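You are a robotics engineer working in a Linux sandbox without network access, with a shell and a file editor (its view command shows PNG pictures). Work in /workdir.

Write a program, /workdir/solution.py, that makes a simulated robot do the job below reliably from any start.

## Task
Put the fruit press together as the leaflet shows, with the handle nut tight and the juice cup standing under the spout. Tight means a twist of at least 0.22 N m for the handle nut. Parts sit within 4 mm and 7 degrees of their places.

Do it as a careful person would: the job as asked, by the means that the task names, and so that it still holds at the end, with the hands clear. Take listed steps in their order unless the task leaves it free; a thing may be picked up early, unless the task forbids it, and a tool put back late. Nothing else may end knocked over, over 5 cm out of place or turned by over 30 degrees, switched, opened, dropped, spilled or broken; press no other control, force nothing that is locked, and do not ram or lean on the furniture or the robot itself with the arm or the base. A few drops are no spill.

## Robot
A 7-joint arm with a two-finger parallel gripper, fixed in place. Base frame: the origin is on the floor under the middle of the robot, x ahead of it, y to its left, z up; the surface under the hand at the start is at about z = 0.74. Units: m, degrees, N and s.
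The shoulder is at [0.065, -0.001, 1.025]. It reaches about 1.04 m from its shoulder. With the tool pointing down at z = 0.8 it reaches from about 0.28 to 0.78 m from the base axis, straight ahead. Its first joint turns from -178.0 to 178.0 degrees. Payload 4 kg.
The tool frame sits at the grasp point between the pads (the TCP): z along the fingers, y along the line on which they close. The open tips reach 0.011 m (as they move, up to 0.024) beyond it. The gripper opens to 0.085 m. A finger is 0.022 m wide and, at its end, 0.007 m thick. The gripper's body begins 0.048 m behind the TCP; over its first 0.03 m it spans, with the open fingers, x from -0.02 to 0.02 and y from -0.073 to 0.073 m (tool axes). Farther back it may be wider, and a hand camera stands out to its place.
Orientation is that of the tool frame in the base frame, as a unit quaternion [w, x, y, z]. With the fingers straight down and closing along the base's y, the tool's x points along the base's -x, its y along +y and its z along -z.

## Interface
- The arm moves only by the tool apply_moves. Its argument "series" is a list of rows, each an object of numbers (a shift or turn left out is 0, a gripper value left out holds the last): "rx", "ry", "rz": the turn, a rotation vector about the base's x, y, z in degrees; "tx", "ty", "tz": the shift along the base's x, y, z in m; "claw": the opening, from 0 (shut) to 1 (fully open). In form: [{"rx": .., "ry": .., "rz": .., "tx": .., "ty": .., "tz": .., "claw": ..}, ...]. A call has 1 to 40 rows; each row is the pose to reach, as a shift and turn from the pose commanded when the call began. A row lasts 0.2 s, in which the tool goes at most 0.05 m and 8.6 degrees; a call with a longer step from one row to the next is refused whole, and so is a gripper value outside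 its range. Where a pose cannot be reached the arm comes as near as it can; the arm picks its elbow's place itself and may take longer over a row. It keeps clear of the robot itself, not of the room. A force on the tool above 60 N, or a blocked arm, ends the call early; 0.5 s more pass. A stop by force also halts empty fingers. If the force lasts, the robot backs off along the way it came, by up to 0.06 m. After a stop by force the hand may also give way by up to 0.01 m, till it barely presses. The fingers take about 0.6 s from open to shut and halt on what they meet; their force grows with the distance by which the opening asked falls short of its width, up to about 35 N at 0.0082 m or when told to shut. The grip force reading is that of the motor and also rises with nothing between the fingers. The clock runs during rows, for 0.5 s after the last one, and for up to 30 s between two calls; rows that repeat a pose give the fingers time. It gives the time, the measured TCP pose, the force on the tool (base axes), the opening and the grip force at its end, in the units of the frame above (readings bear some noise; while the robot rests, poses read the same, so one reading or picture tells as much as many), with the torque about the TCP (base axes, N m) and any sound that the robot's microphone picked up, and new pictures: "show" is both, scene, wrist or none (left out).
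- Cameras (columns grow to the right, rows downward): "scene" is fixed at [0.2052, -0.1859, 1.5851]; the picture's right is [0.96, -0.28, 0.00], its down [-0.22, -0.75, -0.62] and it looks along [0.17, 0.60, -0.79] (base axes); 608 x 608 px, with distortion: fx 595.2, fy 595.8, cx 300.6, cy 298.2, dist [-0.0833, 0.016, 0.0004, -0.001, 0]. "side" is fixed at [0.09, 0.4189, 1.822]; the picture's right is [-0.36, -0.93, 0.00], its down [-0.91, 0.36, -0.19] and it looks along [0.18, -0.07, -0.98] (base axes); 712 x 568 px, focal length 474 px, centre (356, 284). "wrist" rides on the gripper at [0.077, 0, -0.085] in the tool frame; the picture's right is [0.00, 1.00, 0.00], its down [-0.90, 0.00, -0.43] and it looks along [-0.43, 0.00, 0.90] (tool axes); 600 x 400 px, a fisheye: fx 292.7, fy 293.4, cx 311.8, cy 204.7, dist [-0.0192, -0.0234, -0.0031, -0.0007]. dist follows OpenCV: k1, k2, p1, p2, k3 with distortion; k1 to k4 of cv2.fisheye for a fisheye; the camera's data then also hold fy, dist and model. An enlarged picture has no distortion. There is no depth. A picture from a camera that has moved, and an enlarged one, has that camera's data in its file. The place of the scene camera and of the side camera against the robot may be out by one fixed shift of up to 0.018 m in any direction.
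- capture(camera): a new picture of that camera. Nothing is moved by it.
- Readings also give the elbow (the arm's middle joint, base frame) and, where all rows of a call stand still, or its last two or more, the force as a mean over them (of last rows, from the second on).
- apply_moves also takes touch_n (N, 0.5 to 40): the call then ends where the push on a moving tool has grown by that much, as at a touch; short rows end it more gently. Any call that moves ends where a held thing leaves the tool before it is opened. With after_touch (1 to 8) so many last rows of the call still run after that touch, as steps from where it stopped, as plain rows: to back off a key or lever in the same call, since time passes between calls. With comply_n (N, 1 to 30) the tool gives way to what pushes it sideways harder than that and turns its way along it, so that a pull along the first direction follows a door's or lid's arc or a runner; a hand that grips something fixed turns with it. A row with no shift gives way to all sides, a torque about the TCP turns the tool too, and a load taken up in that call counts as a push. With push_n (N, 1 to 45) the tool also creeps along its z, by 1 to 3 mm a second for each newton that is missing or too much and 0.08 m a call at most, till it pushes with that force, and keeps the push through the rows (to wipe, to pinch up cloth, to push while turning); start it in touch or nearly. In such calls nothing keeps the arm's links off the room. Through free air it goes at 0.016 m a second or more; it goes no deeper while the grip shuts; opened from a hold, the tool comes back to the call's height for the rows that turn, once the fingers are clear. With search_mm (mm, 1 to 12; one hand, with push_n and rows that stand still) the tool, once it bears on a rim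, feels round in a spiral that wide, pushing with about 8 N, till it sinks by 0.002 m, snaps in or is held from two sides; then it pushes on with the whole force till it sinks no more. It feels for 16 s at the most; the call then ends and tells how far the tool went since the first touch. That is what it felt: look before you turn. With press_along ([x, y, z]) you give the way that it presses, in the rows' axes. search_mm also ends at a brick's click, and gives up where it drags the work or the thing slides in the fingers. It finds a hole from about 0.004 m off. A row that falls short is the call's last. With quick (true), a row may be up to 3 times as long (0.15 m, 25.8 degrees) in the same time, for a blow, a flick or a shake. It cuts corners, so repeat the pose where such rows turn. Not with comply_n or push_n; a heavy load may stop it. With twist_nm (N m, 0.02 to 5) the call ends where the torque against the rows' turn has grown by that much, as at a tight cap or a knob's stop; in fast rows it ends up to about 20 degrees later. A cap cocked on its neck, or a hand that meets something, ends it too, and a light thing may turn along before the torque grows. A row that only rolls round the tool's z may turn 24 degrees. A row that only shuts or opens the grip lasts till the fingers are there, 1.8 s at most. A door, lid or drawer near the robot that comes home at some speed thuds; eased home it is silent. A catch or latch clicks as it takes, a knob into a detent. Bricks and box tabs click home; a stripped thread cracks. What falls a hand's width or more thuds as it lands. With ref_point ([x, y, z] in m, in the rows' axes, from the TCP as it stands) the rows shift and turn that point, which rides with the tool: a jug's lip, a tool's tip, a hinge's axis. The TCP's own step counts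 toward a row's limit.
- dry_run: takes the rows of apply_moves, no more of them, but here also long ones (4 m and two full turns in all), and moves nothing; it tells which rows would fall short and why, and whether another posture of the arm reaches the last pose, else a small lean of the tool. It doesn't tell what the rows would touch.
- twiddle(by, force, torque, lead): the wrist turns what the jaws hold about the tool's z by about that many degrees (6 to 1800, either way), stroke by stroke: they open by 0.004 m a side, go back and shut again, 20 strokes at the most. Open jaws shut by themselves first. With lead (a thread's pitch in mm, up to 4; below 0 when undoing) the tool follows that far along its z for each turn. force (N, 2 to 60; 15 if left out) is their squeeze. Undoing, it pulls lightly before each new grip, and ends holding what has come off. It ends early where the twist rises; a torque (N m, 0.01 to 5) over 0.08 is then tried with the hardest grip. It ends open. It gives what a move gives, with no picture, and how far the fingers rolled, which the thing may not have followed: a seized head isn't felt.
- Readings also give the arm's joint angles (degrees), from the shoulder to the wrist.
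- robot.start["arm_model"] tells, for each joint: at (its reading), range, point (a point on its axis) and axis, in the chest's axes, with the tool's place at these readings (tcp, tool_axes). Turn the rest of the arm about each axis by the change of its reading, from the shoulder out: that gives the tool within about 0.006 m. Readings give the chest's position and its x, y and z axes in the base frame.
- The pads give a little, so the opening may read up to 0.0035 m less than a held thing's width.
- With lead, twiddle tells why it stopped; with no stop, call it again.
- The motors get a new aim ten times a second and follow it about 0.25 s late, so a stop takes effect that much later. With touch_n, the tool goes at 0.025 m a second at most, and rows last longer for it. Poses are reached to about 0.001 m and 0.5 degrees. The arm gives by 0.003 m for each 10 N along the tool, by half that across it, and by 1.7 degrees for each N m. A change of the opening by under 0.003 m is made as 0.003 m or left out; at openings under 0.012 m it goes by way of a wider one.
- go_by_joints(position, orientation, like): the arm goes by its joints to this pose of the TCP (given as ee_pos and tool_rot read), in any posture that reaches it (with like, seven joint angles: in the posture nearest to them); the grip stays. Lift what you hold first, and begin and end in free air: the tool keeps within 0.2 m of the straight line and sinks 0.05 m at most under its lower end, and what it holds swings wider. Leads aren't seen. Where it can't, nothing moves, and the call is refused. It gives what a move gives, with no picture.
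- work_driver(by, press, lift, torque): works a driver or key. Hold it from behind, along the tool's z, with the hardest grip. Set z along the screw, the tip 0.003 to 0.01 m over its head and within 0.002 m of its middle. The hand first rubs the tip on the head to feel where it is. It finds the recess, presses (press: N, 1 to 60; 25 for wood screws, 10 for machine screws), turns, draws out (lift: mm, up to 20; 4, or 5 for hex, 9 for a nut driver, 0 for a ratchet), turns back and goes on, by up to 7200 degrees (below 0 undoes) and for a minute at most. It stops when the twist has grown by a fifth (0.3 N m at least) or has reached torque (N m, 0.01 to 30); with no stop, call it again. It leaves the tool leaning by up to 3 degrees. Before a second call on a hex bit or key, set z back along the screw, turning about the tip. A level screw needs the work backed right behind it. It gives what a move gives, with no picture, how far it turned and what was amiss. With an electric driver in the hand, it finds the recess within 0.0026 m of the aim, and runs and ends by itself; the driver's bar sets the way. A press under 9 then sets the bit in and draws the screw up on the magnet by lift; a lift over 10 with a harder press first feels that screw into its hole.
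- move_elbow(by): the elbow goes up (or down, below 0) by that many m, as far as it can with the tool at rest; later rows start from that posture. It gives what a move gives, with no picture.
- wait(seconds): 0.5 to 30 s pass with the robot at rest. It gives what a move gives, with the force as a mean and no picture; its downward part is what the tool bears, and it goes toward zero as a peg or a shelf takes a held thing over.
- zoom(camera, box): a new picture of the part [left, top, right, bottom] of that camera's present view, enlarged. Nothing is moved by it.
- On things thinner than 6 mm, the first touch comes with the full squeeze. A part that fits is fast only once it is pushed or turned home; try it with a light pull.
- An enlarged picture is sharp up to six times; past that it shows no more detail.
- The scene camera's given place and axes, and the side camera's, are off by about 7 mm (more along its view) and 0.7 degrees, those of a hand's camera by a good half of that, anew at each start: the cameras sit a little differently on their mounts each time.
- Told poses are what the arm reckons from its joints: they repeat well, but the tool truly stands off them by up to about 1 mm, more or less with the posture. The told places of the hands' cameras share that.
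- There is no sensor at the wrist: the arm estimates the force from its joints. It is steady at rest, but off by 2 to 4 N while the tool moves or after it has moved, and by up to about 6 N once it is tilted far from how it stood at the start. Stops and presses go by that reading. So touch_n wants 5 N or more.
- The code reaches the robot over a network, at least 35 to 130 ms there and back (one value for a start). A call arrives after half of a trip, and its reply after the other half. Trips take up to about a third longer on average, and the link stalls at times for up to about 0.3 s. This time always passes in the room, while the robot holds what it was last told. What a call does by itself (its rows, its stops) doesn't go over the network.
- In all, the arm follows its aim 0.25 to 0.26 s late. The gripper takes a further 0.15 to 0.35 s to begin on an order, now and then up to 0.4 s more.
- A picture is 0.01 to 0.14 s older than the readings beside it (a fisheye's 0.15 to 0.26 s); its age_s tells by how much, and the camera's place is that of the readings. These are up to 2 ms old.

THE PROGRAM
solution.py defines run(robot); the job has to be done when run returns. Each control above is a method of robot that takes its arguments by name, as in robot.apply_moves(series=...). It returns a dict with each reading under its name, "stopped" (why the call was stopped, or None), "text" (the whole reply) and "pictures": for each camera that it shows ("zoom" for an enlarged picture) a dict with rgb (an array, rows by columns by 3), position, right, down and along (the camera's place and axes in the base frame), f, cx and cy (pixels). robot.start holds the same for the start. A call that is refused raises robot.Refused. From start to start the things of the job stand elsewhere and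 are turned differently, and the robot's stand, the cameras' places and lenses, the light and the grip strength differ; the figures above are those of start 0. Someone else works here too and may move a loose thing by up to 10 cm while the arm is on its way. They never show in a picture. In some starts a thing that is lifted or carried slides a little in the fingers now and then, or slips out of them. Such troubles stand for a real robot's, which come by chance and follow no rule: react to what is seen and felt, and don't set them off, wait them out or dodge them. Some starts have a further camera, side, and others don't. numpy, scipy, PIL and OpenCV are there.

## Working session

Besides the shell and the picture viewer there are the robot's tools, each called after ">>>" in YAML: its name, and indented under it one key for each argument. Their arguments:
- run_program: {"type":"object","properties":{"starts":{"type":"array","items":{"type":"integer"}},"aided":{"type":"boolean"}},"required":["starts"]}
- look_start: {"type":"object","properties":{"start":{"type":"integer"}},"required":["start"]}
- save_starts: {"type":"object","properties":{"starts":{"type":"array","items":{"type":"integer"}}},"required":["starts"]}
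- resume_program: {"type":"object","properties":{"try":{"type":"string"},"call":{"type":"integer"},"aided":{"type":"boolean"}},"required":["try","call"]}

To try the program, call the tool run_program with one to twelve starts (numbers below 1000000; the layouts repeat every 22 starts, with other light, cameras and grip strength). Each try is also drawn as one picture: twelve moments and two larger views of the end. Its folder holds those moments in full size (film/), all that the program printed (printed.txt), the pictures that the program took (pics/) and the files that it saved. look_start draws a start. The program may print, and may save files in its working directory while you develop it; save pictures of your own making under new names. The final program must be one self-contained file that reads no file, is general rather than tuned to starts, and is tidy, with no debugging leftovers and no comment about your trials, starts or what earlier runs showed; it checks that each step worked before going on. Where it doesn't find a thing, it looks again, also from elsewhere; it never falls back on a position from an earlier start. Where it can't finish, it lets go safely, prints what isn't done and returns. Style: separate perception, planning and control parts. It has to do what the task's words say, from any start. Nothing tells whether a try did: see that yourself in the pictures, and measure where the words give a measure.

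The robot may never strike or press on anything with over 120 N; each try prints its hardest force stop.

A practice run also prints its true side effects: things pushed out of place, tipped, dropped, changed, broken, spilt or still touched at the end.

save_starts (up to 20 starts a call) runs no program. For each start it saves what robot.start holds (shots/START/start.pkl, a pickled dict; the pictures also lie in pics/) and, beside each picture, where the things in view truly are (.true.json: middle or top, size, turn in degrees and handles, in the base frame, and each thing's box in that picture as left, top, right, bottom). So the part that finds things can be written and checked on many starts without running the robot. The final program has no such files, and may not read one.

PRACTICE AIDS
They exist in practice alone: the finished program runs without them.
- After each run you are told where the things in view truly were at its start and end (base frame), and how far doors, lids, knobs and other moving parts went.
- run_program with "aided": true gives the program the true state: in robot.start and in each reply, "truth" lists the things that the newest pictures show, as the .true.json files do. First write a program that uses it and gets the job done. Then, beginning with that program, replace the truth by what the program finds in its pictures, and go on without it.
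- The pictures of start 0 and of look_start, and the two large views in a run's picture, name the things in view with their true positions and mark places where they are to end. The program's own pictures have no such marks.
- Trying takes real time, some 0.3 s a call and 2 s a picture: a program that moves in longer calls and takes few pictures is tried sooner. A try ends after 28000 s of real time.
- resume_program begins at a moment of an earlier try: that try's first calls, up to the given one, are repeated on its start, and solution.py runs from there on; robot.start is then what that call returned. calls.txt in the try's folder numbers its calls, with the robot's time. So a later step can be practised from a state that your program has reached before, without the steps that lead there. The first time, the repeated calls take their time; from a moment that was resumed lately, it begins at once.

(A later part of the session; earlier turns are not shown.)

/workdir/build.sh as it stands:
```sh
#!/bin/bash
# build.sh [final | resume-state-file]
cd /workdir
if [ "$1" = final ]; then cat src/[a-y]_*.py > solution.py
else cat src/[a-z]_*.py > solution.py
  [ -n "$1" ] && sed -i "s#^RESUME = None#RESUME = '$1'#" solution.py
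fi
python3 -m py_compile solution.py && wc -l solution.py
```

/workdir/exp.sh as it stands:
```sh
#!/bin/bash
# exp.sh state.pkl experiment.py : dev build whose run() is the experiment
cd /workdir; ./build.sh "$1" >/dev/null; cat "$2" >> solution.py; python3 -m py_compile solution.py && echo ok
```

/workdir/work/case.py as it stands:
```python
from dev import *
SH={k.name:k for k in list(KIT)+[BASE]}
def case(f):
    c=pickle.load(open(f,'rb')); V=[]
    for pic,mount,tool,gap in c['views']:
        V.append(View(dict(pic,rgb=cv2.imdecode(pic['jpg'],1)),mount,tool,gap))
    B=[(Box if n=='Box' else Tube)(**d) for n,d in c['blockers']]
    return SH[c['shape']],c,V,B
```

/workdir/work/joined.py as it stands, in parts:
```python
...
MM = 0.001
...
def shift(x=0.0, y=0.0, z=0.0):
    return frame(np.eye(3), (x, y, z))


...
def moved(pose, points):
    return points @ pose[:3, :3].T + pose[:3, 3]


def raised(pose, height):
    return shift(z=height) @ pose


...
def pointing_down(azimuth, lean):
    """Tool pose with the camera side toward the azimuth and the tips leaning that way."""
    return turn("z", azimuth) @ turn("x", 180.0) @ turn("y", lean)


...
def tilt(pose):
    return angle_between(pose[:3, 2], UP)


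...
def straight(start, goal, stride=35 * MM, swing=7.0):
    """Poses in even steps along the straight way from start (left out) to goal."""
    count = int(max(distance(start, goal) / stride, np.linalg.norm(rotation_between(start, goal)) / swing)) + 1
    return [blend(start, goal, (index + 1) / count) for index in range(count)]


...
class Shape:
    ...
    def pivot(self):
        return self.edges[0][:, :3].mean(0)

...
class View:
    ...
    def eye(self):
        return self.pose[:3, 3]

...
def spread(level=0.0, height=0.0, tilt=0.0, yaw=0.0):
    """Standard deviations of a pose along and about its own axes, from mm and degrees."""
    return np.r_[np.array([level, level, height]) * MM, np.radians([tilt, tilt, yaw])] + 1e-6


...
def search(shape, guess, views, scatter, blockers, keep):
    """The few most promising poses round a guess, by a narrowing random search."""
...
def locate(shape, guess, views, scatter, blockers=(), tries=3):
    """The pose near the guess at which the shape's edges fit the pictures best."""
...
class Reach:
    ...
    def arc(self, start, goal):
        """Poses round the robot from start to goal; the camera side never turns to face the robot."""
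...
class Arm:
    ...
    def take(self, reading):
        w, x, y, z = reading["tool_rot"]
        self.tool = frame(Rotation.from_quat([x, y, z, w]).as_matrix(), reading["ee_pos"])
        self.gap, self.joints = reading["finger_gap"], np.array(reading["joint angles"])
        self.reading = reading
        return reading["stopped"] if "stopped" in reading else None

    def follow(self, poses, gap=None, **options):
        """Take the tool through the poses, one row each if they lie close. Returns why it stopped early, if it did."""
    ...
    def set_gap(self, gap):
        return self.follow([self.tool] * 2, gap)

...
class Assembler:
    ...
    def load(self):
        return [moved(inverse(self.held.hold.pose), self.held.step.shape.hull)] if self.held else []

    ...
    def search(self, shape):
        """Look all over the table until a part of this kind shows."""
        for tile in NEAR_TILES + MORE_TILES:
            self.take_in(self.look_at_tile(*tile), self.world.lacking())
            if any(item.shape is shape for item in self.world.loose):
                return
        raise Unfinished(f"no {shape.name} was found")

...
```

```bash
cd /workdir
python3 - <<'EOF'
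import re,glob,numpy as np
rows=[]
for f in sorted(glob.glob('/workdir/runs/011_start*/log.txt')):
    L=open(f).read().split('\n'); name=''; cur={}
    for l in L:
        m=re.search(r'STEP \d+ (.*)',l)
        if m: name=m.group(1)
        m=re.search(r'(seen|pre |post) e\[(.*?)\] r\[(.*?)\]',l)
        if m: cur[m.group(1).strip()]=np.array(eval(m.group(2))+eval(m.group(3)))
        m=re.search(r'lowered (\w+) h ([-\d.]+)',l)
        if m and name not in('juice cup','handle nut'): rows.append((name,cur['seen'],cur['pre'],cur['post'],m.group(1),float(m.group(2)),f[-16:-8]))
S,P,Q=[np.array([r[k] for r in rows]) for k in (1,2,3)]
print(len(rows),'rms seen',S.std(0).round(2),'pre',P.std(0).round(2),'post',Q.std(0).round(2))
c=lambda a,b:np.corrcoef(a[:,:2].ravel(),b[:,:2].ravel())[0,1].round(2)
print('corr seen/pre',c(S,P),'pre/post',c(P,Q),'seen/post',c(S,Q))
for r in rows:
    if r[4]=='False' or r[0]!='stave': print(r[6],r[0][-6:],r[1][:2],r[2][:2],r[3],r[4],r[5])
EOF
```

```text
76 rms seen [ 1.01  0.76 33.07  0.43  0.76  0.41] pre [ 0.78  0.63 32.97  0.17  0.18  0.21] post [0.5  0.44 3.74 0.19 0.18 0.21]
corr seen/pre -0.13 pre/post 0.16 seen/post -0.15
1_start0 t ring [-1.2  0.4] [-0.2  0.1] [-0.2 -0.7  0.2 -0.2  0.2  0.1] True 0.4
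1_start0 n disc [-0.2 -1.2] [0.7 0.3] [-0.6  1.  -0.2 -0.  -0.2  0.2] True -0.2
1_start0 p hoop [ 0.1 -0.5] [ 0.1 -0.1] [-0.   0.8 -2.1 -0.   0.  -0.3] True -2.1
1_start0  plate [ 0.5 -0.1] [0.6 0.1] [ 0.1 -0.  12.1  0.  -0.5 -0.1] True 12.1
1_start0  block [ 0.5 -0.7] [0.4 0.5] [-0.5  0.1 -0.2  0.2  0.3  0.1] True -0.2
1_start0  block [ 0.4 -0.4] [ 0.4 -0.7] [ 0.4 -0.4  0.2  0.5  0.  -0. ] True 0.2
1_start0  block [ 0.1 -0.3] [0.1 0.3] [0.2 0.3 0.3 0.2 0.2 0.1] True 0.3
1_start0 washer [ 0.7 -0.1] [-0.2  0.9] [-0.1 -0.5  4.6 -0.2 -0.1  0.1] True 4.6
_start10 t ring [-0.2  0.7] [-0.1 -1.9] [0.1 0.  0.7 0.  0.2 0.1] True 0.9
_start10 n disc [-0.4 -1.1] [0.1 1.2] [-1.3  0.5  0.1 -0.1  0.1 -0.4] True 0.1
_start10 stave [ 0.6 -0.3] [-1.6  0.9] [-0.8 -0.7 11.8 -0.1 -0.   0.1] False 11.8
_start10 p hoop [-0.1  0.5] [0.5 1.1] [ 0.7 -0.3 -2.3  0.2 -0.2 -0.2] True -2.2
_start10  plate [-0.3  0.2] [0.9 0.6] [ 0.4 -0.1 11.7 -0.1 -0.1 -0. ] True 11.7
_start10  block [0.3 0.7] [0.3 0.3] [-0.   0.3 -0.7 -0.3  0.5  0. ] True -0.7
_start10  block [-0.6  0.3] [1.5 0.4] [ 0.   0.5 -0.2  0.  -0.1  0.1] True -0.2
_start10  block [ 0.5 -0.2] [-0.2 -1.5] [-0.4 -0.1 -0.4 -0.1  0.2  0.1] True -0.4
_start10 washer [-0.2 -0.2] [1.3 0.2] [ 0.2  0.4  4.6 -0.1 -0.  -0.4] True 4.6
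1_start3 t ring [-0.3  0.2] [0.2 0.1] [-0.4 -0.5  0.2  0.1  0.1  0.2] True 0.2
1_start3 n disc [ 0.4 -0.9] [0.4 0.2] [-0.7  0.8 -0.2 -0.   0.1 -0. ] True -0.2
1_start3 stave [-0.8  3.8] [-0.8  0.1] [-1.5  0.  11.9 -0.1  0.1  0. ] False 11.9
1_start3 p hoop [-1.  -0.7] [0.9 0.4] [ 0.4  0.6 -2.2 -0.2  0.2 -0.1] True -2.1
1_start3  plate [-0.  -0.1] [0.3 0.4] [ 0.6 -0.3 11.8 -0.4 -0.2 -0.3] True 11.8
1_start3  block [ 0.1 -0.5] [0.1 0.6] [ 0.1  0.1 -0.4  0.1 -0.   0.3] True -0.4
1_start3  block [-0.1 -0.2] [0.1 0.3] [-0.4  0.1 -0.4  0.1 -0.4  0.1] True -0.4
1_start3  block [-0.3 -0.4] [0.3 0.2] [ 0.3 -0.2 -0.5  0.3 -0.1 -0. ] True -0.5
1_start3 washer [-0.3 -0.1] [-0.5  1. ] [ 0.  -0.2 -0.1  0.1 -0.1  0.3] True -0.1
1_start7 t ring [-0.6  0.2] [1.5 1.4] [ 0.1 -0.5  0.9 -0.3  0.2 -0.3] True 1.0
1_start7 n disc [-0.6 -0.2] [0.8 0.5] [ 0.2  0.  -0.4  0.3  0.  -0.1] True -0.4
1_start7 stave [-0.5 -0.3] [ 1.8 -0.6] [ 0.3  0.4 11.2  0.2  0.1  0.3] False 11.2
1_start7 stave [-0.6  0.4] [ 1.3 -1.2] [ 0.1 -0.5 11.5 -0.2  0.1  0.4] False 11.5
1_start7 p hoop [-0.3 -0.1] [ 1.3 -0.1] [ 0.2 -0.6 -2.2 -0.2  0.1 -0.1] True -2.1
1_start7  plate [-0.2  0. ] [ 0.7 -0. ] [ 0.3 -0.7 12.1 -0.1  0.   0.3] True 12.1
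1_start7  block [0.3 0.5] [ 0.  -0.6] [ 0.3 -0.1 -0.6  0.1 -0.2 -0. ] True -0.6
1_start7  block [-0.1  0.1] [ 0.8 -0.7] [-0.1 -0.6 -0.2 -0.1  0.1 -0.1] True -0.2
1_start7  block [0.2 0.3] [-0.5 -0.3] [-0.3 -0.7  0.1  0.1  0.2  0.3] True 0.1
1_start7 washer [-0.8 -0.5] [ 0.7 -0.6] [ 0.4  0.2 -2.4  0.   0.   0.2] True -2.4
```

```bash
cd /workdir; cat > work/x_acc.py <<'EOF'

def run(robot):
    A = Assembler(robot); arm = A.arm
    arm.set_gap(0.044); arm.follow(straight(arm.tool, raised(arm.tool, .05), .01))
    goal = shift(.33, .45, 1.02) @ pointing_down(30, 25)
    arm.follow(A.reach.arc(arm.tool, goal) + [goal] * 3)
    aim = arm.tool[:3, 3].copy()
    def go(tag, d, n=1, rest=0, **k):
        d = np.array(d) * MM; aim[:] += d
        rows = [dict(zip(('tx', 'ty', 'tz'), map(float, d * (i + 1) / n))) for i in range(n)]
        arm.take(robot.apply_moves(series=rows + rows[-1:] * rest, **k))
        return f"{tag}{np.round((arm.tool[:3, 3] - aim) * 1000, 1).tolist()}"
    print('still', *[go('', (0, 0, 0), rest=2) for _ in range(4)])
    for k in range(4): print(go('up', (0, 0, 20), 3, 2), go(' down', (0, 0, -20), 6, 2), go(' slow', (0, 0, -6), 4, 0, touch_n=16), go(' up', (0, 0, 6), 2, 2))
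    for d in ((1, 0, 0), (-1, 0, 0), (0, 1, 0), (0, -1, 0), (.5, .5, 0), (-.5, -.5, 0)):
        print(d, go('', d), go(' rest', (0, 0, 0), 1, 3), go(' down', (0, 0, -8), 5, 0, touch_n=16), go(' up', (0, 0, 16), 2), go(' down', (0, 0, -8), 2, 2))
EOF
./exp.sh /workdir/runs/011_start0/state18.pkl work/x_acc.py
```

```text
ok
```

>>> resume_program:
  try: "014_start0"
  call: 451

```text
start 0: the program ran to its end; ended at 1060 s after 54 calls; force stops 0; side effects: none; picture: runs/017_start0/film.png
truly, at the start (base frame, m): press base middle [0.318, 0.452, 0.839], turned 139.0 degrees; socket ring middle [0.148, 0.788, 0.756], turned -50.0 degrees; top hoop middle [0.005, 0.677, 0.756], turned 0.0 degrees; stave middle [0.364, 0.251, 0.785], turned -45.0 degrees; stave middle [0.403, 0.212, 0.785], turned -45.0 degrees; stave middle [0.442, 0.173, 0.785], turned -45.0 degrees; stave middle [0.481, 0.134, 0.785], turned -45.0 degrees; stave middle [0.52, 0.095, 0.785], turned -45.0 degrees; stave middle [0.41, 0.297, 0.785], turned -45.0 degrees; stave middle [0.449, 0.258, 0.785], turned -45.0 degrees; stave middle [0.488, 0.219, 0.785], turned -45.0 degrees; stave middle [0.527, 0.18, 0.785], turned -45.0 degrees; stave middle [0.566, 0.141, 0.785], turned -45.0 degrees; drain disc middle [0.1, 0.538, 0.76], turned -32.0 degrees; pressing plate middle [0.204, 0.603, 0.762], turned 133.0 degrees; spacer block middle [0.376, 0.169, 0.755], turned -40.0 degrees
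truly, at the end (base frame, m): press base middle [0.318, 0.452, 0.839], turned 139.0 degrees; socket ring middle [0.295, 0.425, 0.82], turned -41.0 degrees; top hoop middle [0.296, 0.425, 0.884], turned -12.0 degrees; stave middle [0.243, 0.429, 0.852], turned 85.0 degrees; stave middle [0.275, 0.378, 0.852], turned -23.0 degrees; stave middle [0.335, 0.391, 0.852], turned 49.0 degrees; stave middle [0.34, 0.452, 0.852], turned 122.0 degrees; stave middle [0.283, 0.476, 0.852], turned 13.0 degrees; stave middle [0.255, 0.459, 0.852], turned -131.0 degrees; stave middle [0.251, 0.398, 0.852], turned 121.0 degrees; stave middle [0.307, 0.375, 0.852], turned 13.0 degrees; stave middle [0.347, 0.421, 0.852], turned 85.0 degrees; pressing plate middle [0.296, 0.426, 0.85], turned 154.0 degrees; spacer block middle [0.296, 0.427, 0.888], turned 73.0 degrees; spacer block middle [0.296, 0.427, 0.904], turned -137.0 degrees; spacer block middle [0.296, 0.426, 0.872], turned -49.0 degrees
still [0.0, 0.0, 0.0] [0.0, 0.0, 0.0] [0.0, 0.0, 0.0] [0.0, 0.0, 0.0]
up[0.1, -0.2, 0.2]  down[-0.2, 0.5, 0.1]  slow[1.0, 0.2, -0.3]  up[0.4, -0.5, 0.0]
up[-0.2, 0.0, 0.0]  down[0.3, -0.2, -0.6]  slow[0.2, 0.0, -0.3]  up[0.2, -0.1, -0.5]
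up[0.2, 0.1, -0.4]  down[0.1, 0.0, -0.2]  slow[0.2, 0.2, -0.5]  up[0.3, 0.0, -0.8]
up[0.1, -0.3, 0.0]  down[0.0, 0.0, -0.4]  slow[0.1, 0.1, -0.1]  up[0.0, -0.1, -0.5]
(1, 0, 0) [0.1, -0.3, -0.3]  rest[0.1, -0.3, -0.4]  down[0.2, 0.0, -0.7]  up[-0.3, -0.3, -0.2]  down[0.3, -0.4, -0.4]
(-1, 0, 0) [0.3, 0.1, -0.3]  rest[0.4, 0.1, -0.3]  down[0.3, 0.3, -0.4]  up[0.3, -0.2, -0.4]  down[0.1, 0.0, -0.6]
(0, 1, 0) [0.5, 0.0, -0.3]  rest[0.5, -0.1, -0.4]  down[0.5, 0.0, -0.3]  up[0.4, -0.2, -0.3]  down[0.3, -0.1, -0.5]
(0, -1, 0) [0.1, 0.1, -0.2]  rest[0.1, 0.1, -0.4]  down[0.0, 0.1, -0.3]  up[-0.3, -0.2, 0.3]  down[-0.3, 0.0, -0.4]
(0.5, 0.5, 0) [0.8, 0.2, -0.2]  rest[0.7, 0.1, -0.2]  down[0.7, -0.1, -0.5]  up[0.2, -0.6, 0.3]  down[0.3, 0.0, -0.1]
(-0.5, -0.5, 0) [0.8, 0.5, 0.1]  rest[0.8, 0.5, 0.0]  down[0.7, 0.0, -0.2]  up[0.3, -0.3, -0.4]  down[0.1, 0.3, -0.4]
```

```bash
cd /workdir/work; cat > t5.py <<'EOF'
from case import *
import collections,re
res=collections.defaultdict(list)
seat={'socket ring':[.812],'drain disc':[.812],'stave':[.815],'top hoop':[.8755],'pressing plate':[.836],'spacer block':[.864,.88,.896],'washer':[.912],'juice cup':[.754],'handle nut':[.92]}
for f in sorted(glob.glob('../runs/011_start*/cases/*.pkl')):
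    who=f.split('/')[-1][5:-4].rsplit('_',1)[0]
    if who not in('refit','confirm'): continue
    c=pickle.load(open(f,'rb'))
    if c['shape']=='stave' and hash(f)%4: continue
    if c['shape']=='handle nut' and who=='confirm': continue
    sh,c,V,B=case(f); g=c['fit']
    if tilt(g)>4 and who=='refit': continue
    fit=locate(sh,g,V[-1:],spread(2,8,.7,1),B,tries=1)
    z=moved(fit.pose,sh.pivot)[2]-sh.pivot[2]
    T=[.748,.740] if who=='refit' else seat[sh.name]
    t=min(T,key=lambda t:abs(t-z-(0 if sh.name not in('handle nut','juice cup') else -.004)))+.0005
    res[sh.name,who,len(V)].append(((z-t)*1000,(V[-1].eye[2]-z-sh.pivot[2])*1000,fit.support))
for k,v in sorted(res.items()):
    v=np.array(v); print(k,'dz',v[:,0].round(1).tolist(),'D',int(v[:,1].mean()),'%',(100*np.median(v[:,0]/v[:,1])).round(1),'s',v[:,2].min().round(2))
EOF
python3 t5.py
```

```text
('drain disc', 'confirm', 1) dz [-2.9, -5.0, -3.5, -3.7] D 292 % -1.2 s 0.82
('drain disc', 'refit', 1) dz [-2.0, -3.5, 3.3, -4.4] D 357 % -0.8 s 0.75
('drain disc', 'refit', 2) dz [-1.6, -0.9, -2.1, -1.5] D 167 % -0.9 s 0.82
('handle nut', 'refit', 1) dz [3.9, 6.1, 5.6, 3.0, 5.6, 5.5] D 317 % 1.7 s 0.67
('handle nut', 'refit', 2) dz [1.4, 3.0, 2.6, 1.1, 2.5, 2.6] D 140 % 1.8 s 0.65
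('juice cup', 'confirm', 1) dz [-2.4, -0.2] D 292 % -0.5 s 0.78
('juice cup', 'refit', 1) dz [5.8, 0.1] D 301 % 1.0 s 0.87
('juice cup', 'refit', 2) dz [5.5, 0.0] D 126 % 2.5 s 0.62
('pressing plate', 'confirm', 1) dz [-0.6, -0.8, -0.9, -2.0] D 247 % -0.3 s 0.61
('pressing plate', 'refit', 1) dz [-0.6, -0.2, -0.7, -0.5] D 335 % -0.2 s 0.8
('pressing plate', 'refit', 2) dz [-0.2, 0.3, 0.3, 0.1] D 153 % 0.1 s 0.78
('socket ring', 'confirm', 1) dz [0.0, 0.9, -0.1, 0.2] D 279 % 0.0 s 0.81
('socket ring', 'refit', 1) dz [-0.4, 0.9, 0.2, 0.3] D 343 % 0.1 s 0.77
('socket ring', 'refit', 2) dz [-0.4, 0.9, 0.4, 0.4] D 151 % 0.3 s 0.77
('spacer block', 'confirm', 1) dz [-0.9, -0.3, -0.4, -0.5, 0.7, 0.2, -1.0, -1.4, 0.2, -1.1, -0.9, -0.5] D 191 % -0.3 s 0.78
('spacer block', 'refit', 1) dz [-2.3, -1.3, -0.0, -0.1, -1.6, -0.9, -0.4, -0.9] D 330 % -0.3 s 0.82
('spacer block', 'refit', 2) dz [-0.4, -0.3, 0.3, 0.4, 0.2, 0.0, 0.3, 0.0] D 129 % 0.1 s 0.79
('stave', 'confirm', 1) dz [1.6, 1.4, 2.3, 1.9, 1.6, 2.4, 2.1, 1.7, 1.1, 1.0] D 199 % 0.8 s 0.84
('stave', 'refit', 1) dz [2.4, 2.2, 2.3, 2.6, 1.8, 2.2, 12.6, 2.2, 1.8, 1.8, 2.3, 1.6] D 271 % 0.8 s 0.74
('stave', 'refit', 2) dz [0.9, 0.9, 1.5, 1.5, 1.5, 1.5, 0.8, 0.8, 11.4, 11.5] D 147 % 1.0 s 0.7
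('top hoop', 'confirm', 1) dz [0.1, 1.5, 1.0, 0.9] D 199 % 0.5 s 0.72
('top hoop', 'refit', 1) dz [-1.0, 1.5, -0.5, -0.3] D 328 % -0.1 s 0.72
('top hoop', 'refit', 2) dz [-0.3, 0.9, -0.2, -0.2] D 137 % -0.1 s 0.58
('washer', 'confirm', 1) dz [-1.1, -1.6, -2.4, 13.9] D 188 % -0.7 s 0.81
('washer', 'refit', 1) dz [-2.3, 3.2, -0.8] D 346 % -0.2 s 0.74
('washer', 'refit', 2) dz [-0.5, -0.9, 0.6] D 139 % -0.4 s 0.75
```

```bash
cd /workdir/runs; grep -h "refit stave" 011_start*/log.txt | awk '{z=$7; gsub(/\]/,"",z); if (z>753.5||z<746) print}' | cut -c1-140; echo; grep -h "refit_held" 011_start*/log.txt | python3 -c "
import sys,re
for l in sys.stdin:
    d=eval(re.search(r' d(\[.*?\])',l).group(1)); r=eval(re.search(r' r(\[.*?\])',l).group(1))
    if max(map(abs,d))>2.8 or max(map(abs,r))>3: print(l.strip()[:150])
"; for s in 0 3 7 10; do grep -c "" 011_start$s/log.txt; grep -E "X |> |heard|out of" 011_start$s/log.txt | cut -c1-170 | head -8; done
```

```text
[105|c32]   v003 refit_held ring [277.5 333.9 959.5] y135.2 t0.0 s0.80/0.80 n277 d[3.7, -0.4, 1.1] r[-1.9, -0.1, 3.6]
[736|c361]   v122 refit_held washer [274.6 402.9 978.2] y-25.9 t6.6 s0.82/0.82 n122 d[1.1, -0.2, 0.1] r[3.3, -6.1, 0.6]
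[109|c33]   v003 refit_held ring [304.7 312.0 959.9] y125.5 t1.3 s0.53/0.53 n275 d[3.2, 1.3, 1.6] r[-1.4, 1.0, 4.6]
[297|c128]   v038 refit_held stave [268.0 380.9 973.5] y147.2 t1.3 s0.80/0.80 n101 d[-2.9, 0.7, 4.5] r[1.5, 0.0, 0.4]
[529|c248]   v080 refit_held stave [325.6 528.9 955.7] y-170.5 t4.7 s0.85/0.85 n54 d[-0.9, 0.5, 1.2] r[0.2, -4.4, -0.7]
[363|c166]   v053 refit_held stave [288.7 582.3 956.0] y-169.3 t5.7 s0.74/0.74 n53 d[-0.3, -0.3, 1.8] r[-0.4, -5.7, -0.8]
[367|c169]   v055 refit_held stave [396.7 602.5 840.6] y-170.4 t6.2 s0.85/0.85 n52 d[1.1, 1.0, -1.8] r[1.0, 5.9, 0.8]
[655|c320]   v109 refit_held block [374.7 524.5 967.8] y1.6 t4.1 s0.75/0.75 n151 d[2.2, 0.6, -2.3] r[-1.6, 4.0, -0.3]
310
412
[866|c424]   X place the handle nut doesn't go in
[908|c445]   X place the handle nut doesn't go in
[951|c466]   X place the handle nut doesn't go in
[995|c487]   X place the handle nut doesn't go in
[1039|c508]   X place the handle nut doesn't go in
[1039|c508]   X carry_out the handle nut couldn't be put in its place
306
[816|c402]   X approach the hand can't get at the handle nut
344
```

```bash
cd /workdir; cat build.sh exp.sh; wc -l src/*; cat src/a_geometry.py src/b_models.py
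```

```text
#!/bin/bash
# build.sh [final | resume-state-file]
cd /workdir
if [ "$1" = final ]; then cat src/[a-y]_*.py > solution.py
else cat src/[a-z]_*.py > solution.py
  [ -n "$1" ] && sed -i "s#^RESUME = None#RESUME = '$1'#" solution.py
fi
python3 -m py_compile solution.py && wc -l solution.py
#!/bin/bash
# exp.sh state.pkl experiment.py : dev build whose run() is the experiment
cd /workdir; ./build.sh "$1" >/dev/null; cat "$2" >> solution.py; python3 -m py_compile solution.py && echo ok
  248 src/a_geometry.py
  155 src/b_models.py
  297 src/c_vision.py
  179 src/d_find.py
   83 src/e_reach.py
  203 src/f_plan.py
   81 src/g_arm.py
  408 src/h_task.py
  107 src/z_debug.py
 1761 total
"""Assemble the fruit press with one arm and a parallel gripper.

The file has five parts: geometry, models of the parts and of the hand, perception,
planning, and control. Lengths are in metres and angles in degrees; poses are 4 x 4
matrices in the robot's base frame unless their name says otherwise.
"""
from dataclasses import dataclass, field, replace
from functools import cached_property, lru_cache
from itertools import product

import cv2
import numpy as np
from scipy.spatial import ConvexHull
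from scipy.spatial.transform import Rotation

MM = 0.001
UP = np.array([0.0, 0.0, 1.0])


# ======================================================================================
# Geometry
# ======================================================================================

def frame(rotation, position):
    pose = np.eye(4)
    pose[:3, :3], pose[:3, 3] = rotation, position
    return pose


def shift(x=0.0, y=0.0, z=0.0):
    return frame(np.eye(3), (x, y, z))


def turn(axis, degrees):
    vector = np.radians(degrees) * np.eye(3)["xyz".index(axis)]
    return frame(cv2.Rodrigues(vector)[0], 0.0)


def inverse(pose):
    return frame(pose[:3, :3].T, -pose[:3, :3].T @ pose[:3, 3])


def rigid(pose):
    """The pose freed of rounding errors."""
    return frame(Rotation.from_matrix(pose[:3, :3]).as_matrix(), pose[:3, 3])


def moved(pose, points):
    return points @ pose[:3, :3].T + pose[:3, 3]


def raised(pose, height):
    return shift(z=height) @ pose


def nudged(pose, change, pivot=np.zeros(3)):
    """The pose shifted and turned (radians) along its own axes, about a point of its own."""
    rotation = cv2.Rodrigues(np.asarray(change[3:], float))[0]
    return pose @ frame(rotation, change[:3] + pivot - rotation @ pivot)


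def unit(vectors):
    return vectors / (np.linalg.norm(vectors, axis=-1, keepdims=True) + 1e-12)


def wrapped(degrees, period=360.0):
    return (degrees + period / 2) % period - period / 2


def bearing(vector):
    return np.degrees(np.arctan2(vector[1], vector[0]))


def compass(degrees):
    return np.array([np.cos(np.radians(degrees)), np.sin(np.radians(degrees)), 0.0])


def angle_between(a, b):
    return np.degrees(np.arccos(np.clip(unit(a) @ unit(b), -1.0, 1.0)))


def rotation_between(a, b):
    """Rotation vector in degrees, along the base's axes, that turns pose a into pose b."""
    return Rotation.from_matrix(b[:3, :3] @ a[:3, :3].T).as_rotvec(degrees=True)


def distance(a, b):
    return np.linalg.norm(a[:3, 3] - b[:3, 3])


def blend(a, b, share):
    rotation = cv2.Rodrigues(np.radians(rotation_between(a, b)) * share)[0]
    return frame(rotation @ a[:3, :3], a[:3, 3] + share * (b[:3, 3] - a[:3, 3]))


def pointing_down(azimuth, lean):
    """Tool pose with the camera side toward the azimuth and the tips leaning that way."""
    return turn("z", azimuth) @ turn("x", 180.0) @ turn("y", lean)


def tilt_to(direction):
    """The smallest turn that takes straight down into the direction."""
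    axis = unit(np.cross(-UP, direction))
    return frame(cv2.Rodrigues(axis * np.radians(angle_between(-UP, direction)))[0], 0.0)


def heading(tool):
    """The azimuth of the tool's camera side once its lean is taken out."""
    return bearing((inverse(tilt_to(tool[:3, 2])) @ tool)[:3, 0])


def levelled(pose, height):
    """The pose set upright at the given height."""
    return shift(*pose[:2, 3], height) @ turn("z", bearing(pose[:3, 0]))


def tilt(pose):
    return angle_between(pose[:3, 2], UP)


def steps(low, high, spacing):
    return np.linspace(low, high, max(int(np.ceil((high - low) / spacing)), 1) + 1)


def straight(start, goal, stride=35 * MM, swing=7.0):
    """Poses in even steps along the straight way from start (left out) to goal."""
    count = int(max(distance(start, goal) / stride, np.linalg.norm(rotation_between(start, goal)) / swing)) + 1
    return [blend(start, goal, (index + 1) / count) for index in range(count)]


def slab_crossing(start, way, half):
    """Interval of t in which start + t * way lies within +-half."""
    way = np.where(np.abs(way) < 1e-9, 1e-9, way)
    a, b = (-half - start) / way, (half - start) / way
    return np.minimum(a, b), np.maximum(a, b)


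def circle_crossing(start, way, radius):
    """Interval of t in which start + t * way lies within the radius round the z axis."""
    a = (way[:, :2] ** 2).sum(1) + 1e-12
    b = (start[:, :2] * way[:, :2]).sum(1) / a
    root = np.sqrt(np.maximum(b * b - ((start[:, :2] ** 2).sum(1) - radius ** 2) / a, 0.0))
    return -b - root, -b + root


@dataclass
class Box:
    pose: np.ndarray
    half: np.ndarray

    def at(self, pose):
        return Box(pose @ self.pose, self.half)

    def cuts(self, points, eye, margin):
        start = moved(inverse(self.pose), points)
        way = moved(inverse(self.pose), eye) - start
        enter, leave = slab_crossing(start, way, self.half + margin)
        return np.minimum(leave.min(1), 1.0) > np.maximum(enter.max(1), 0.0)

    @cached_property
    def corners(self):
        return self.surface(np.inf)

    def surface(self, spacing):
        grid = np.stack(np.meshgrid(*[steps(-h, h, spacing) for h in self.half]), -1).reshape(-1, 3)
        return moved(self.pose, grid[(np.abs(grid) > self.half - 1e-9).any(1)])


@dataclass
class Tube:
    pose: np.ndarray
    inner: float
    outer: float
    half: float

    def at(self, pose):
        return Tube(pose @ self.pose, self.inner, self.outer, self.half)

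    def cuts(self, points, eye, margin):
        start = moved(inverse(self.pose), points)
        way = moved(inverse(self.pose), eye) - start
        low, high = slab_crossing(start[:, 2], way[:, 2], self.half + margin)
        enter, leave = circle_crossing(start, way, self.outer + margin)
        enter = np.maximum(np.maximum(enter, low), 0.0)
        leave = np.minimum(np.minimum(leave, high), 1.0)
        hole_in, hole_out = circle_crossing(start, way, max(self.inner - margin, 0.0))
        return (leave > enter) & ((enter < hole_in) | (leave > hole_out))

    def surface(self, spacing):
        rims = {(r, z) for r in steps(self.inner, self.outer, spacing) for z in (-self.half, self.half)}
        rims |= {(r, z) for r in (self.inner, self.outer) for z in steps(-self.half, self.half, spacing)}
        points = []
        for radius, z in sorted(rims):
            angles = steps(0.0, 2 * np.pi, spacing / max(radius, spacing))[1:]
            points.append(np.c_[radius * np.cos(angles), radius * np.sin(angles), np.full(len(angles), z)])
        return moved(self.pose, np.vstack(points))


def box(x, y, z):
    """A box from its ranges in mm."""
    ranges = np.array([x, y, z], float) * MM
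    return Box(shift(*ranges.mean(1)), np.abs(ranges[:, 1] - ranges[:, 0]) / 2)


def tube(inner, outer, low, high, x=0.0, y=0.0):
    """An upright tube from its measures in mm."""
    return Tube(shift(x * MM, y * MM, (low + high) / 2 * MM), inner * MM, outer * MM, (high - low) / 2 * MM)


def rim(radius, z, count, x=0.0, y=0.0):
    """Points (columns 0-2) and tangents (columns 3-5) of a level circle given in mm."""
    angles = np.linspace(0.0, 2 * np.pi, count, endpoint=False)
    cos, sin = np.cos(angles), np.sin(angles)
    return np.c_[(x + radius * cos) * MM, (y + radius * sin) * MM, np.full(count, z * MM), -sin, cos, 0 * cos]


def line(start, end, count):
    """Points and tangents of a straight edge given in mm."""
    start, end = np.array(start, float) * MM, np.array(end, float) * MM
    shares = (np.arange(count)[:, None] + 0.7) / (count + 0.4)
    return np.c_[start + shares * (end - start), np.tile(unit(end - start), (count, 1))]


def rectangle(x, y, z, along_x, along_y):
    return np.vstack([line((x[0], side, z), (x[1], side, z), along_x) for side in y]
                     + [line((side, y[0], z), (side, y[1], z), along_y) for side in x])


def moved_edges(pose, edges):
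    return np.c_[moved(pose, edges[:, :3]), edges[:, 3:] @ pose[:3, :3].T]


def rod_outline(start, end, radius, count, eye):
    """The two edges of a round rod (in mm) as seen from the eye."""
    axis = line(start, end, count)
    toward = eye - axis[:, :3]
    toward -= (toward * axis[:, 3:]).sum(1, keepdims=True) * axis[:, 3:]
    sine = np.minimum(radius * MM / (np.linalg.norm(toward, axis=1, keepdims=True) + 1e-9), 1.0)
    ahead, aside = unit(toward) * sine, np.cross(axis[:, 3:], unit(toward)) * np.sqrt(1 - sine ** 2)
    return np.vstack([np.c_[axis[:, :3] + radius * MM * (ahead + side * aside), axis[:, 3:]] for side in (1, -1)])


def ball_outline(centre, radius, count, eye):
    centre = np.array(centre, float) * MM
    toward = unit(eye - centre)
    aside = unit(np.cross(toward, np.eye(3)[np.argmin(np.abs(toward))]))
    return moved_edges(frame(np.c_[aside, np.cross(toward, aside), toward], centre), rim(radius, 0.0, count))


# ======================================================================================
# Models of the parts (in mm, the origin under each part's middle) and of the hand
# ======================================================================================

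@dataclass(eq=False)
class Shape:
    name: str
    height: float
    radius: float                               # of the room that its body takes on the table
    solids: list                                # what hides edges and what the hand must miss
    edges: list                                 # sharp edges
    rods: list = field(default_factory=list)    # round rods and balls, whose outline depends on the view
    balls: list = field(default_factory=list)
    period: float = 0.0                         # turn after which it looks the same; 0 if it is round
    tint: str = ""                              # the colour of its top, where that tells it apart

    @cached_property
    def pivot(self):
        return self.edges[0][:, :3].mean(0)

    @cached_property
    def cloud(self):
        return np.vstack([solid.surface(4 * MM) for solid in self.solids])

    @cached_property
    def hull(self):
        return self.cloud[ConvexHull(self.cloud).vertices]

    def outline(self, eye):
        return np.vstack(self.edges + [rod_outline(*rod, eye) for rod in self.rods]
                         + [ball_outline(*ball, eye) for ball in self.balls])


PAN_FLOOR, BOARD_TOP, SPINDLE_TOP, PIN_TOP = 72 * MM, 14 * MM, 198 * MM, 92.5 * MM
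CUP_MARK = np.array([0.0, -132 * MM, BOARD_TOP])
SLOT_RADIUS, SLOT_FLOOR, SLOT_COUNT = 52 * MM, 3 * MM, 10
MAT_THICKNESS = 8 * MM
HOOP_SKIRT = 12 * MM        # how far the hoop reaches down over the staves
NUT_FREE_TOP = 8 * MM       # how far the nut's hub stands above its handle
THREAD_PITCH = 4 * MM

BASE = Shape(
    "press base", SPINDLE_TOP, 92 * MM,
    solids=[tube(88, 92, 72.3, 82.5), tube(0, 90, 70, 72), tube(0, 7, 72, 196), tube(0, 4, 72, 91, x=76),
            tube(0, 4, 72, 91, x=-76), box((-4.5, 4.5), (-120, -92), (62, 78)),
            box((-100, 100), (-168, 100), (10, 14))],
    edges=[rim(92, 82.3, 100), rim(88, 82.5, 60), rim(92, 72.5, 60), rim(5, 198, 16), rim(7, 196, 16),
           rim(2.5, 92.6, 8, x=76), rim(2.5, 92.6, 8, x=-76), rim(4, 91, 12, x=76), rim(4, 91, 12, x=-76),
           rim(28, 14.2, 30, y=-132), rim(31, 14.2, 30, y=-132)],
    rods=[((0, 0, 110), (0, 0, 192), 7, 12), ((0, -95, 74), (0, -110, 72), 4.2, 6)],
    period=360.0)

RING = Shape(
    "socket ring", 16 * MM, 64 * MM,
    solids=[tube(43.5, 63.7, 0, 16), tube(4.9, 9.1, 0, 8, x=76), tube(4.9, 9.1, 0, 8, x=-76),
            box((63, 68), (-5, 5), (0, 8)), box((-68, -63), (-5, 5), (0, 8))],
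    edges=[rim(63.7, 16, 70), rim(43.5, 16, 50)]
    + [rim(radius, 7.8, 16, x=x) for radius in (4.9, 9.1) for x in (76, -76)]
    + [moved_edges(turn("z", 36 * k), rectangle((46.5, 57.5), (-12.5, 12.5), 16, 4, 6)) for k in range(SLOT_COUNT)],
    period=180.0)

HOOP = Shape(
    "top hoop", 17 * MM, 63 * MM,
    solids=[tube(47.7, 62.7, 12, 17), tube(60, 62.7, 0, 12)],
    edges=[rim(62.7, 16.8, 100), rim(47.7, 16.8, 100), rim(62.7, 0.3, 50)])

DISC = Shape(
    "drain disc", 24 * MM, 42 * MM,
    solids=[tube(8, 42, 0, 6), tube(8, 14, 6, 24)],
    edges=[rim(42, 5.9, 90), rim(14, 23.9, 40), rim(8, 23.9, 30)],
    tint="grey")

PLATE = Shape(
    "pressing plate", 28 * MM, 44 * MM,
    solids=[tube(8, 44.4, 0, 13), tube(8, 17, 13, 28)],
    edges=[rim(44.4, 13, 90), rim(8, 28, 36), rim(17, 28, 36), rim(44.4, 0.3, 50)],
    tint="warm")

STAVE = Shape(
    "stave", 75 * MM, 18 * MM,
    solids=[box((-12, 12), (-5, 5), (1.5, 73.5))],
    edges=[rectangle((-12, 12), (-5, 5), 73.5, 12, 6), rectangle((-10.5, 10.5), (-3.5, 3.5), 75, 8, 3),
           rectangle((-12, 12), (-5, 5), 1.5, 12, 8)]
    + [line((x, y, 2), (x, y, 73), 18) for x in (-12, 12) for y in (-5, 5)],
    period=180.0, tint="warm")

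SPACER = Shape(
    "spacer block", 16 * MM, 23 * MM,
    solids=[tube(8, 23.5, 1, 14.8), tube(9.5, 23.5, 0, 16)],
    edges=[rim(23.5, 15.8, 80), rim(8, 14.6, 30), rim(9.5, 15.9, 24), rim(23.5, 0.3, 50), rim(8, 1.3, 20)],
    tint="warm")

WASHER = Shape(
    "washer", 8 * MM, 21 * MM,
    solids=[tube(8, 21, 0.5, 7.3)],
    edges=[rim(21, 7.4, 80), rim(8, 7, 30), rim(21, 0.6, 50), rim(8, 1, 20)],
    tint="warm")

NUT = Shape(
    "handle nut", 27 * MM, 20 * MM,
    solids=[tube(0, 15.2, 0, 26.3), box((-40, 40), (-2.8, 2.8), (11, 17)),
            box((42, 53), (-5.5, 5.5), (9, 19)), box((-53, -42), (-5.5, 5.5), (9, 19))],
    edges=[rim(15.2, 26.3, 50), rim(15.2, 0.5, 30)],
    rods=[((17, 0, 14), (38, 0, 14), 4.2, 10), ((-17, 0, 14), (-38, 0, 14), 4.2, 10),
          ((0, 0, 2), (0, 0, 25), 15.2, 6)],
    balls=[((47.2, 0, 14), 8.2, 28), ((-47.2, 0, 14), 8.2, 28)],
    period=180.0, tint="red")

CUP = Shape(
    "juice cup", 44 * MM, 26 * MM,
    solids=[tube(23, 26, 0, 43.6), tube(0, 23, 0, 3)],
    edges=[rim(26, 43.6, 80), rim(23, 43.6, 80), rim(26, 0.5, 40)],
    rods=[((0, 0, 3), (0, 0, 41), 26, 12)],
    tint="grey")

KIT = {RING: 1, DISC: 1, STAVE: SLOT_COUNT, HOOP: 1, PLATE: 1, SPACER: 3, WASHER: 1, NUT: 1, CUP: 1}
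RACK = box((-28, 28), (-9, 9), (0, 16))                                 # the piece of the rack round one stave
LEAFLET = box((0, 4), (-210, 210), (0, 297)).at(turn("y", 30.0))        # leans back from its foot along x

OPEN_GAP = 85 * MM
PAD_HALF_WIDTH = 11 * MM
PALM_DEPTH = 48 * MM


def tip_reach(gap):
    """How far the finger tips stand beyond the TCP: the links swing forward as they close."""
    swing = 37 * MM - (OPEN_GAP - gap) / 2
    return np.sqrt((57.5 * MM) ** 2 - swing ** 2) - 33 * MM


def link(start, end, half_width):
    """A finger link between two pivots given as (y, z) in mm."""
    start, end = np.array(start) * MM, np.array(end) * MM
    pose = shift(0.0, *(start + end) / 2) @ turn("x", bearing(end - start))
    return Box(pose, np.array([half_width * MM, np.linalg.norm(end - start) / 2 + 5 * MM, 6.5 * MM]))


@lru_cache(maxsize=None)
def hand_boxes(gap_mm):
    """The gripper, its camera and the wrist as boxes in the tool frame; the pads come first."""
    inner, tip = gap_mm / 2, tip_reach(gap_mm * MM) / MM
    closed = 1 - gap_mm * MM / OPEN_GAP
    knuckle, heel = (64 - 6 * closed ** 2, -90 + 25 * closed), (inner + 25.5, tip - 52)
    finger = [box((-11, 11), (inner, inner + 6.5), (tip - 37.5, tip)),
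              box((-7.5, 7.5), (inner + 6.5, inner + 13), (tip - 40, tip - 6.5)),
              box((-14, 14), (inner + 1, inner + 27), (tip - 57, tip - 39)),
              link((12.7, -77), (inner + 7.5, tip - 45.5), 19.5), link(heel, knuckle, 14),
              link((31, -84), knuckle, 5)]
    body = [box((-15, 15), (-27, 27), (-66, -48)), box((-15, 15), (-42, 42), (-102, -66)),
            box((-38, 38), (-38, 38), (-165, -101)), box((-54, -30), (-14, 14), (-124, -83)),
            box((38, 70), (-7, 7), (-127, -102)), box((35, 79), (-48, 48), (-172, -135)),
            box((-46, 46), (-46, 46), (-355, -165)), box((66, 100), (-14, 14), (-118, -83))]
    return [side for part in finger for side in (part, part.at(turn("z", 180.0)))] + body
```

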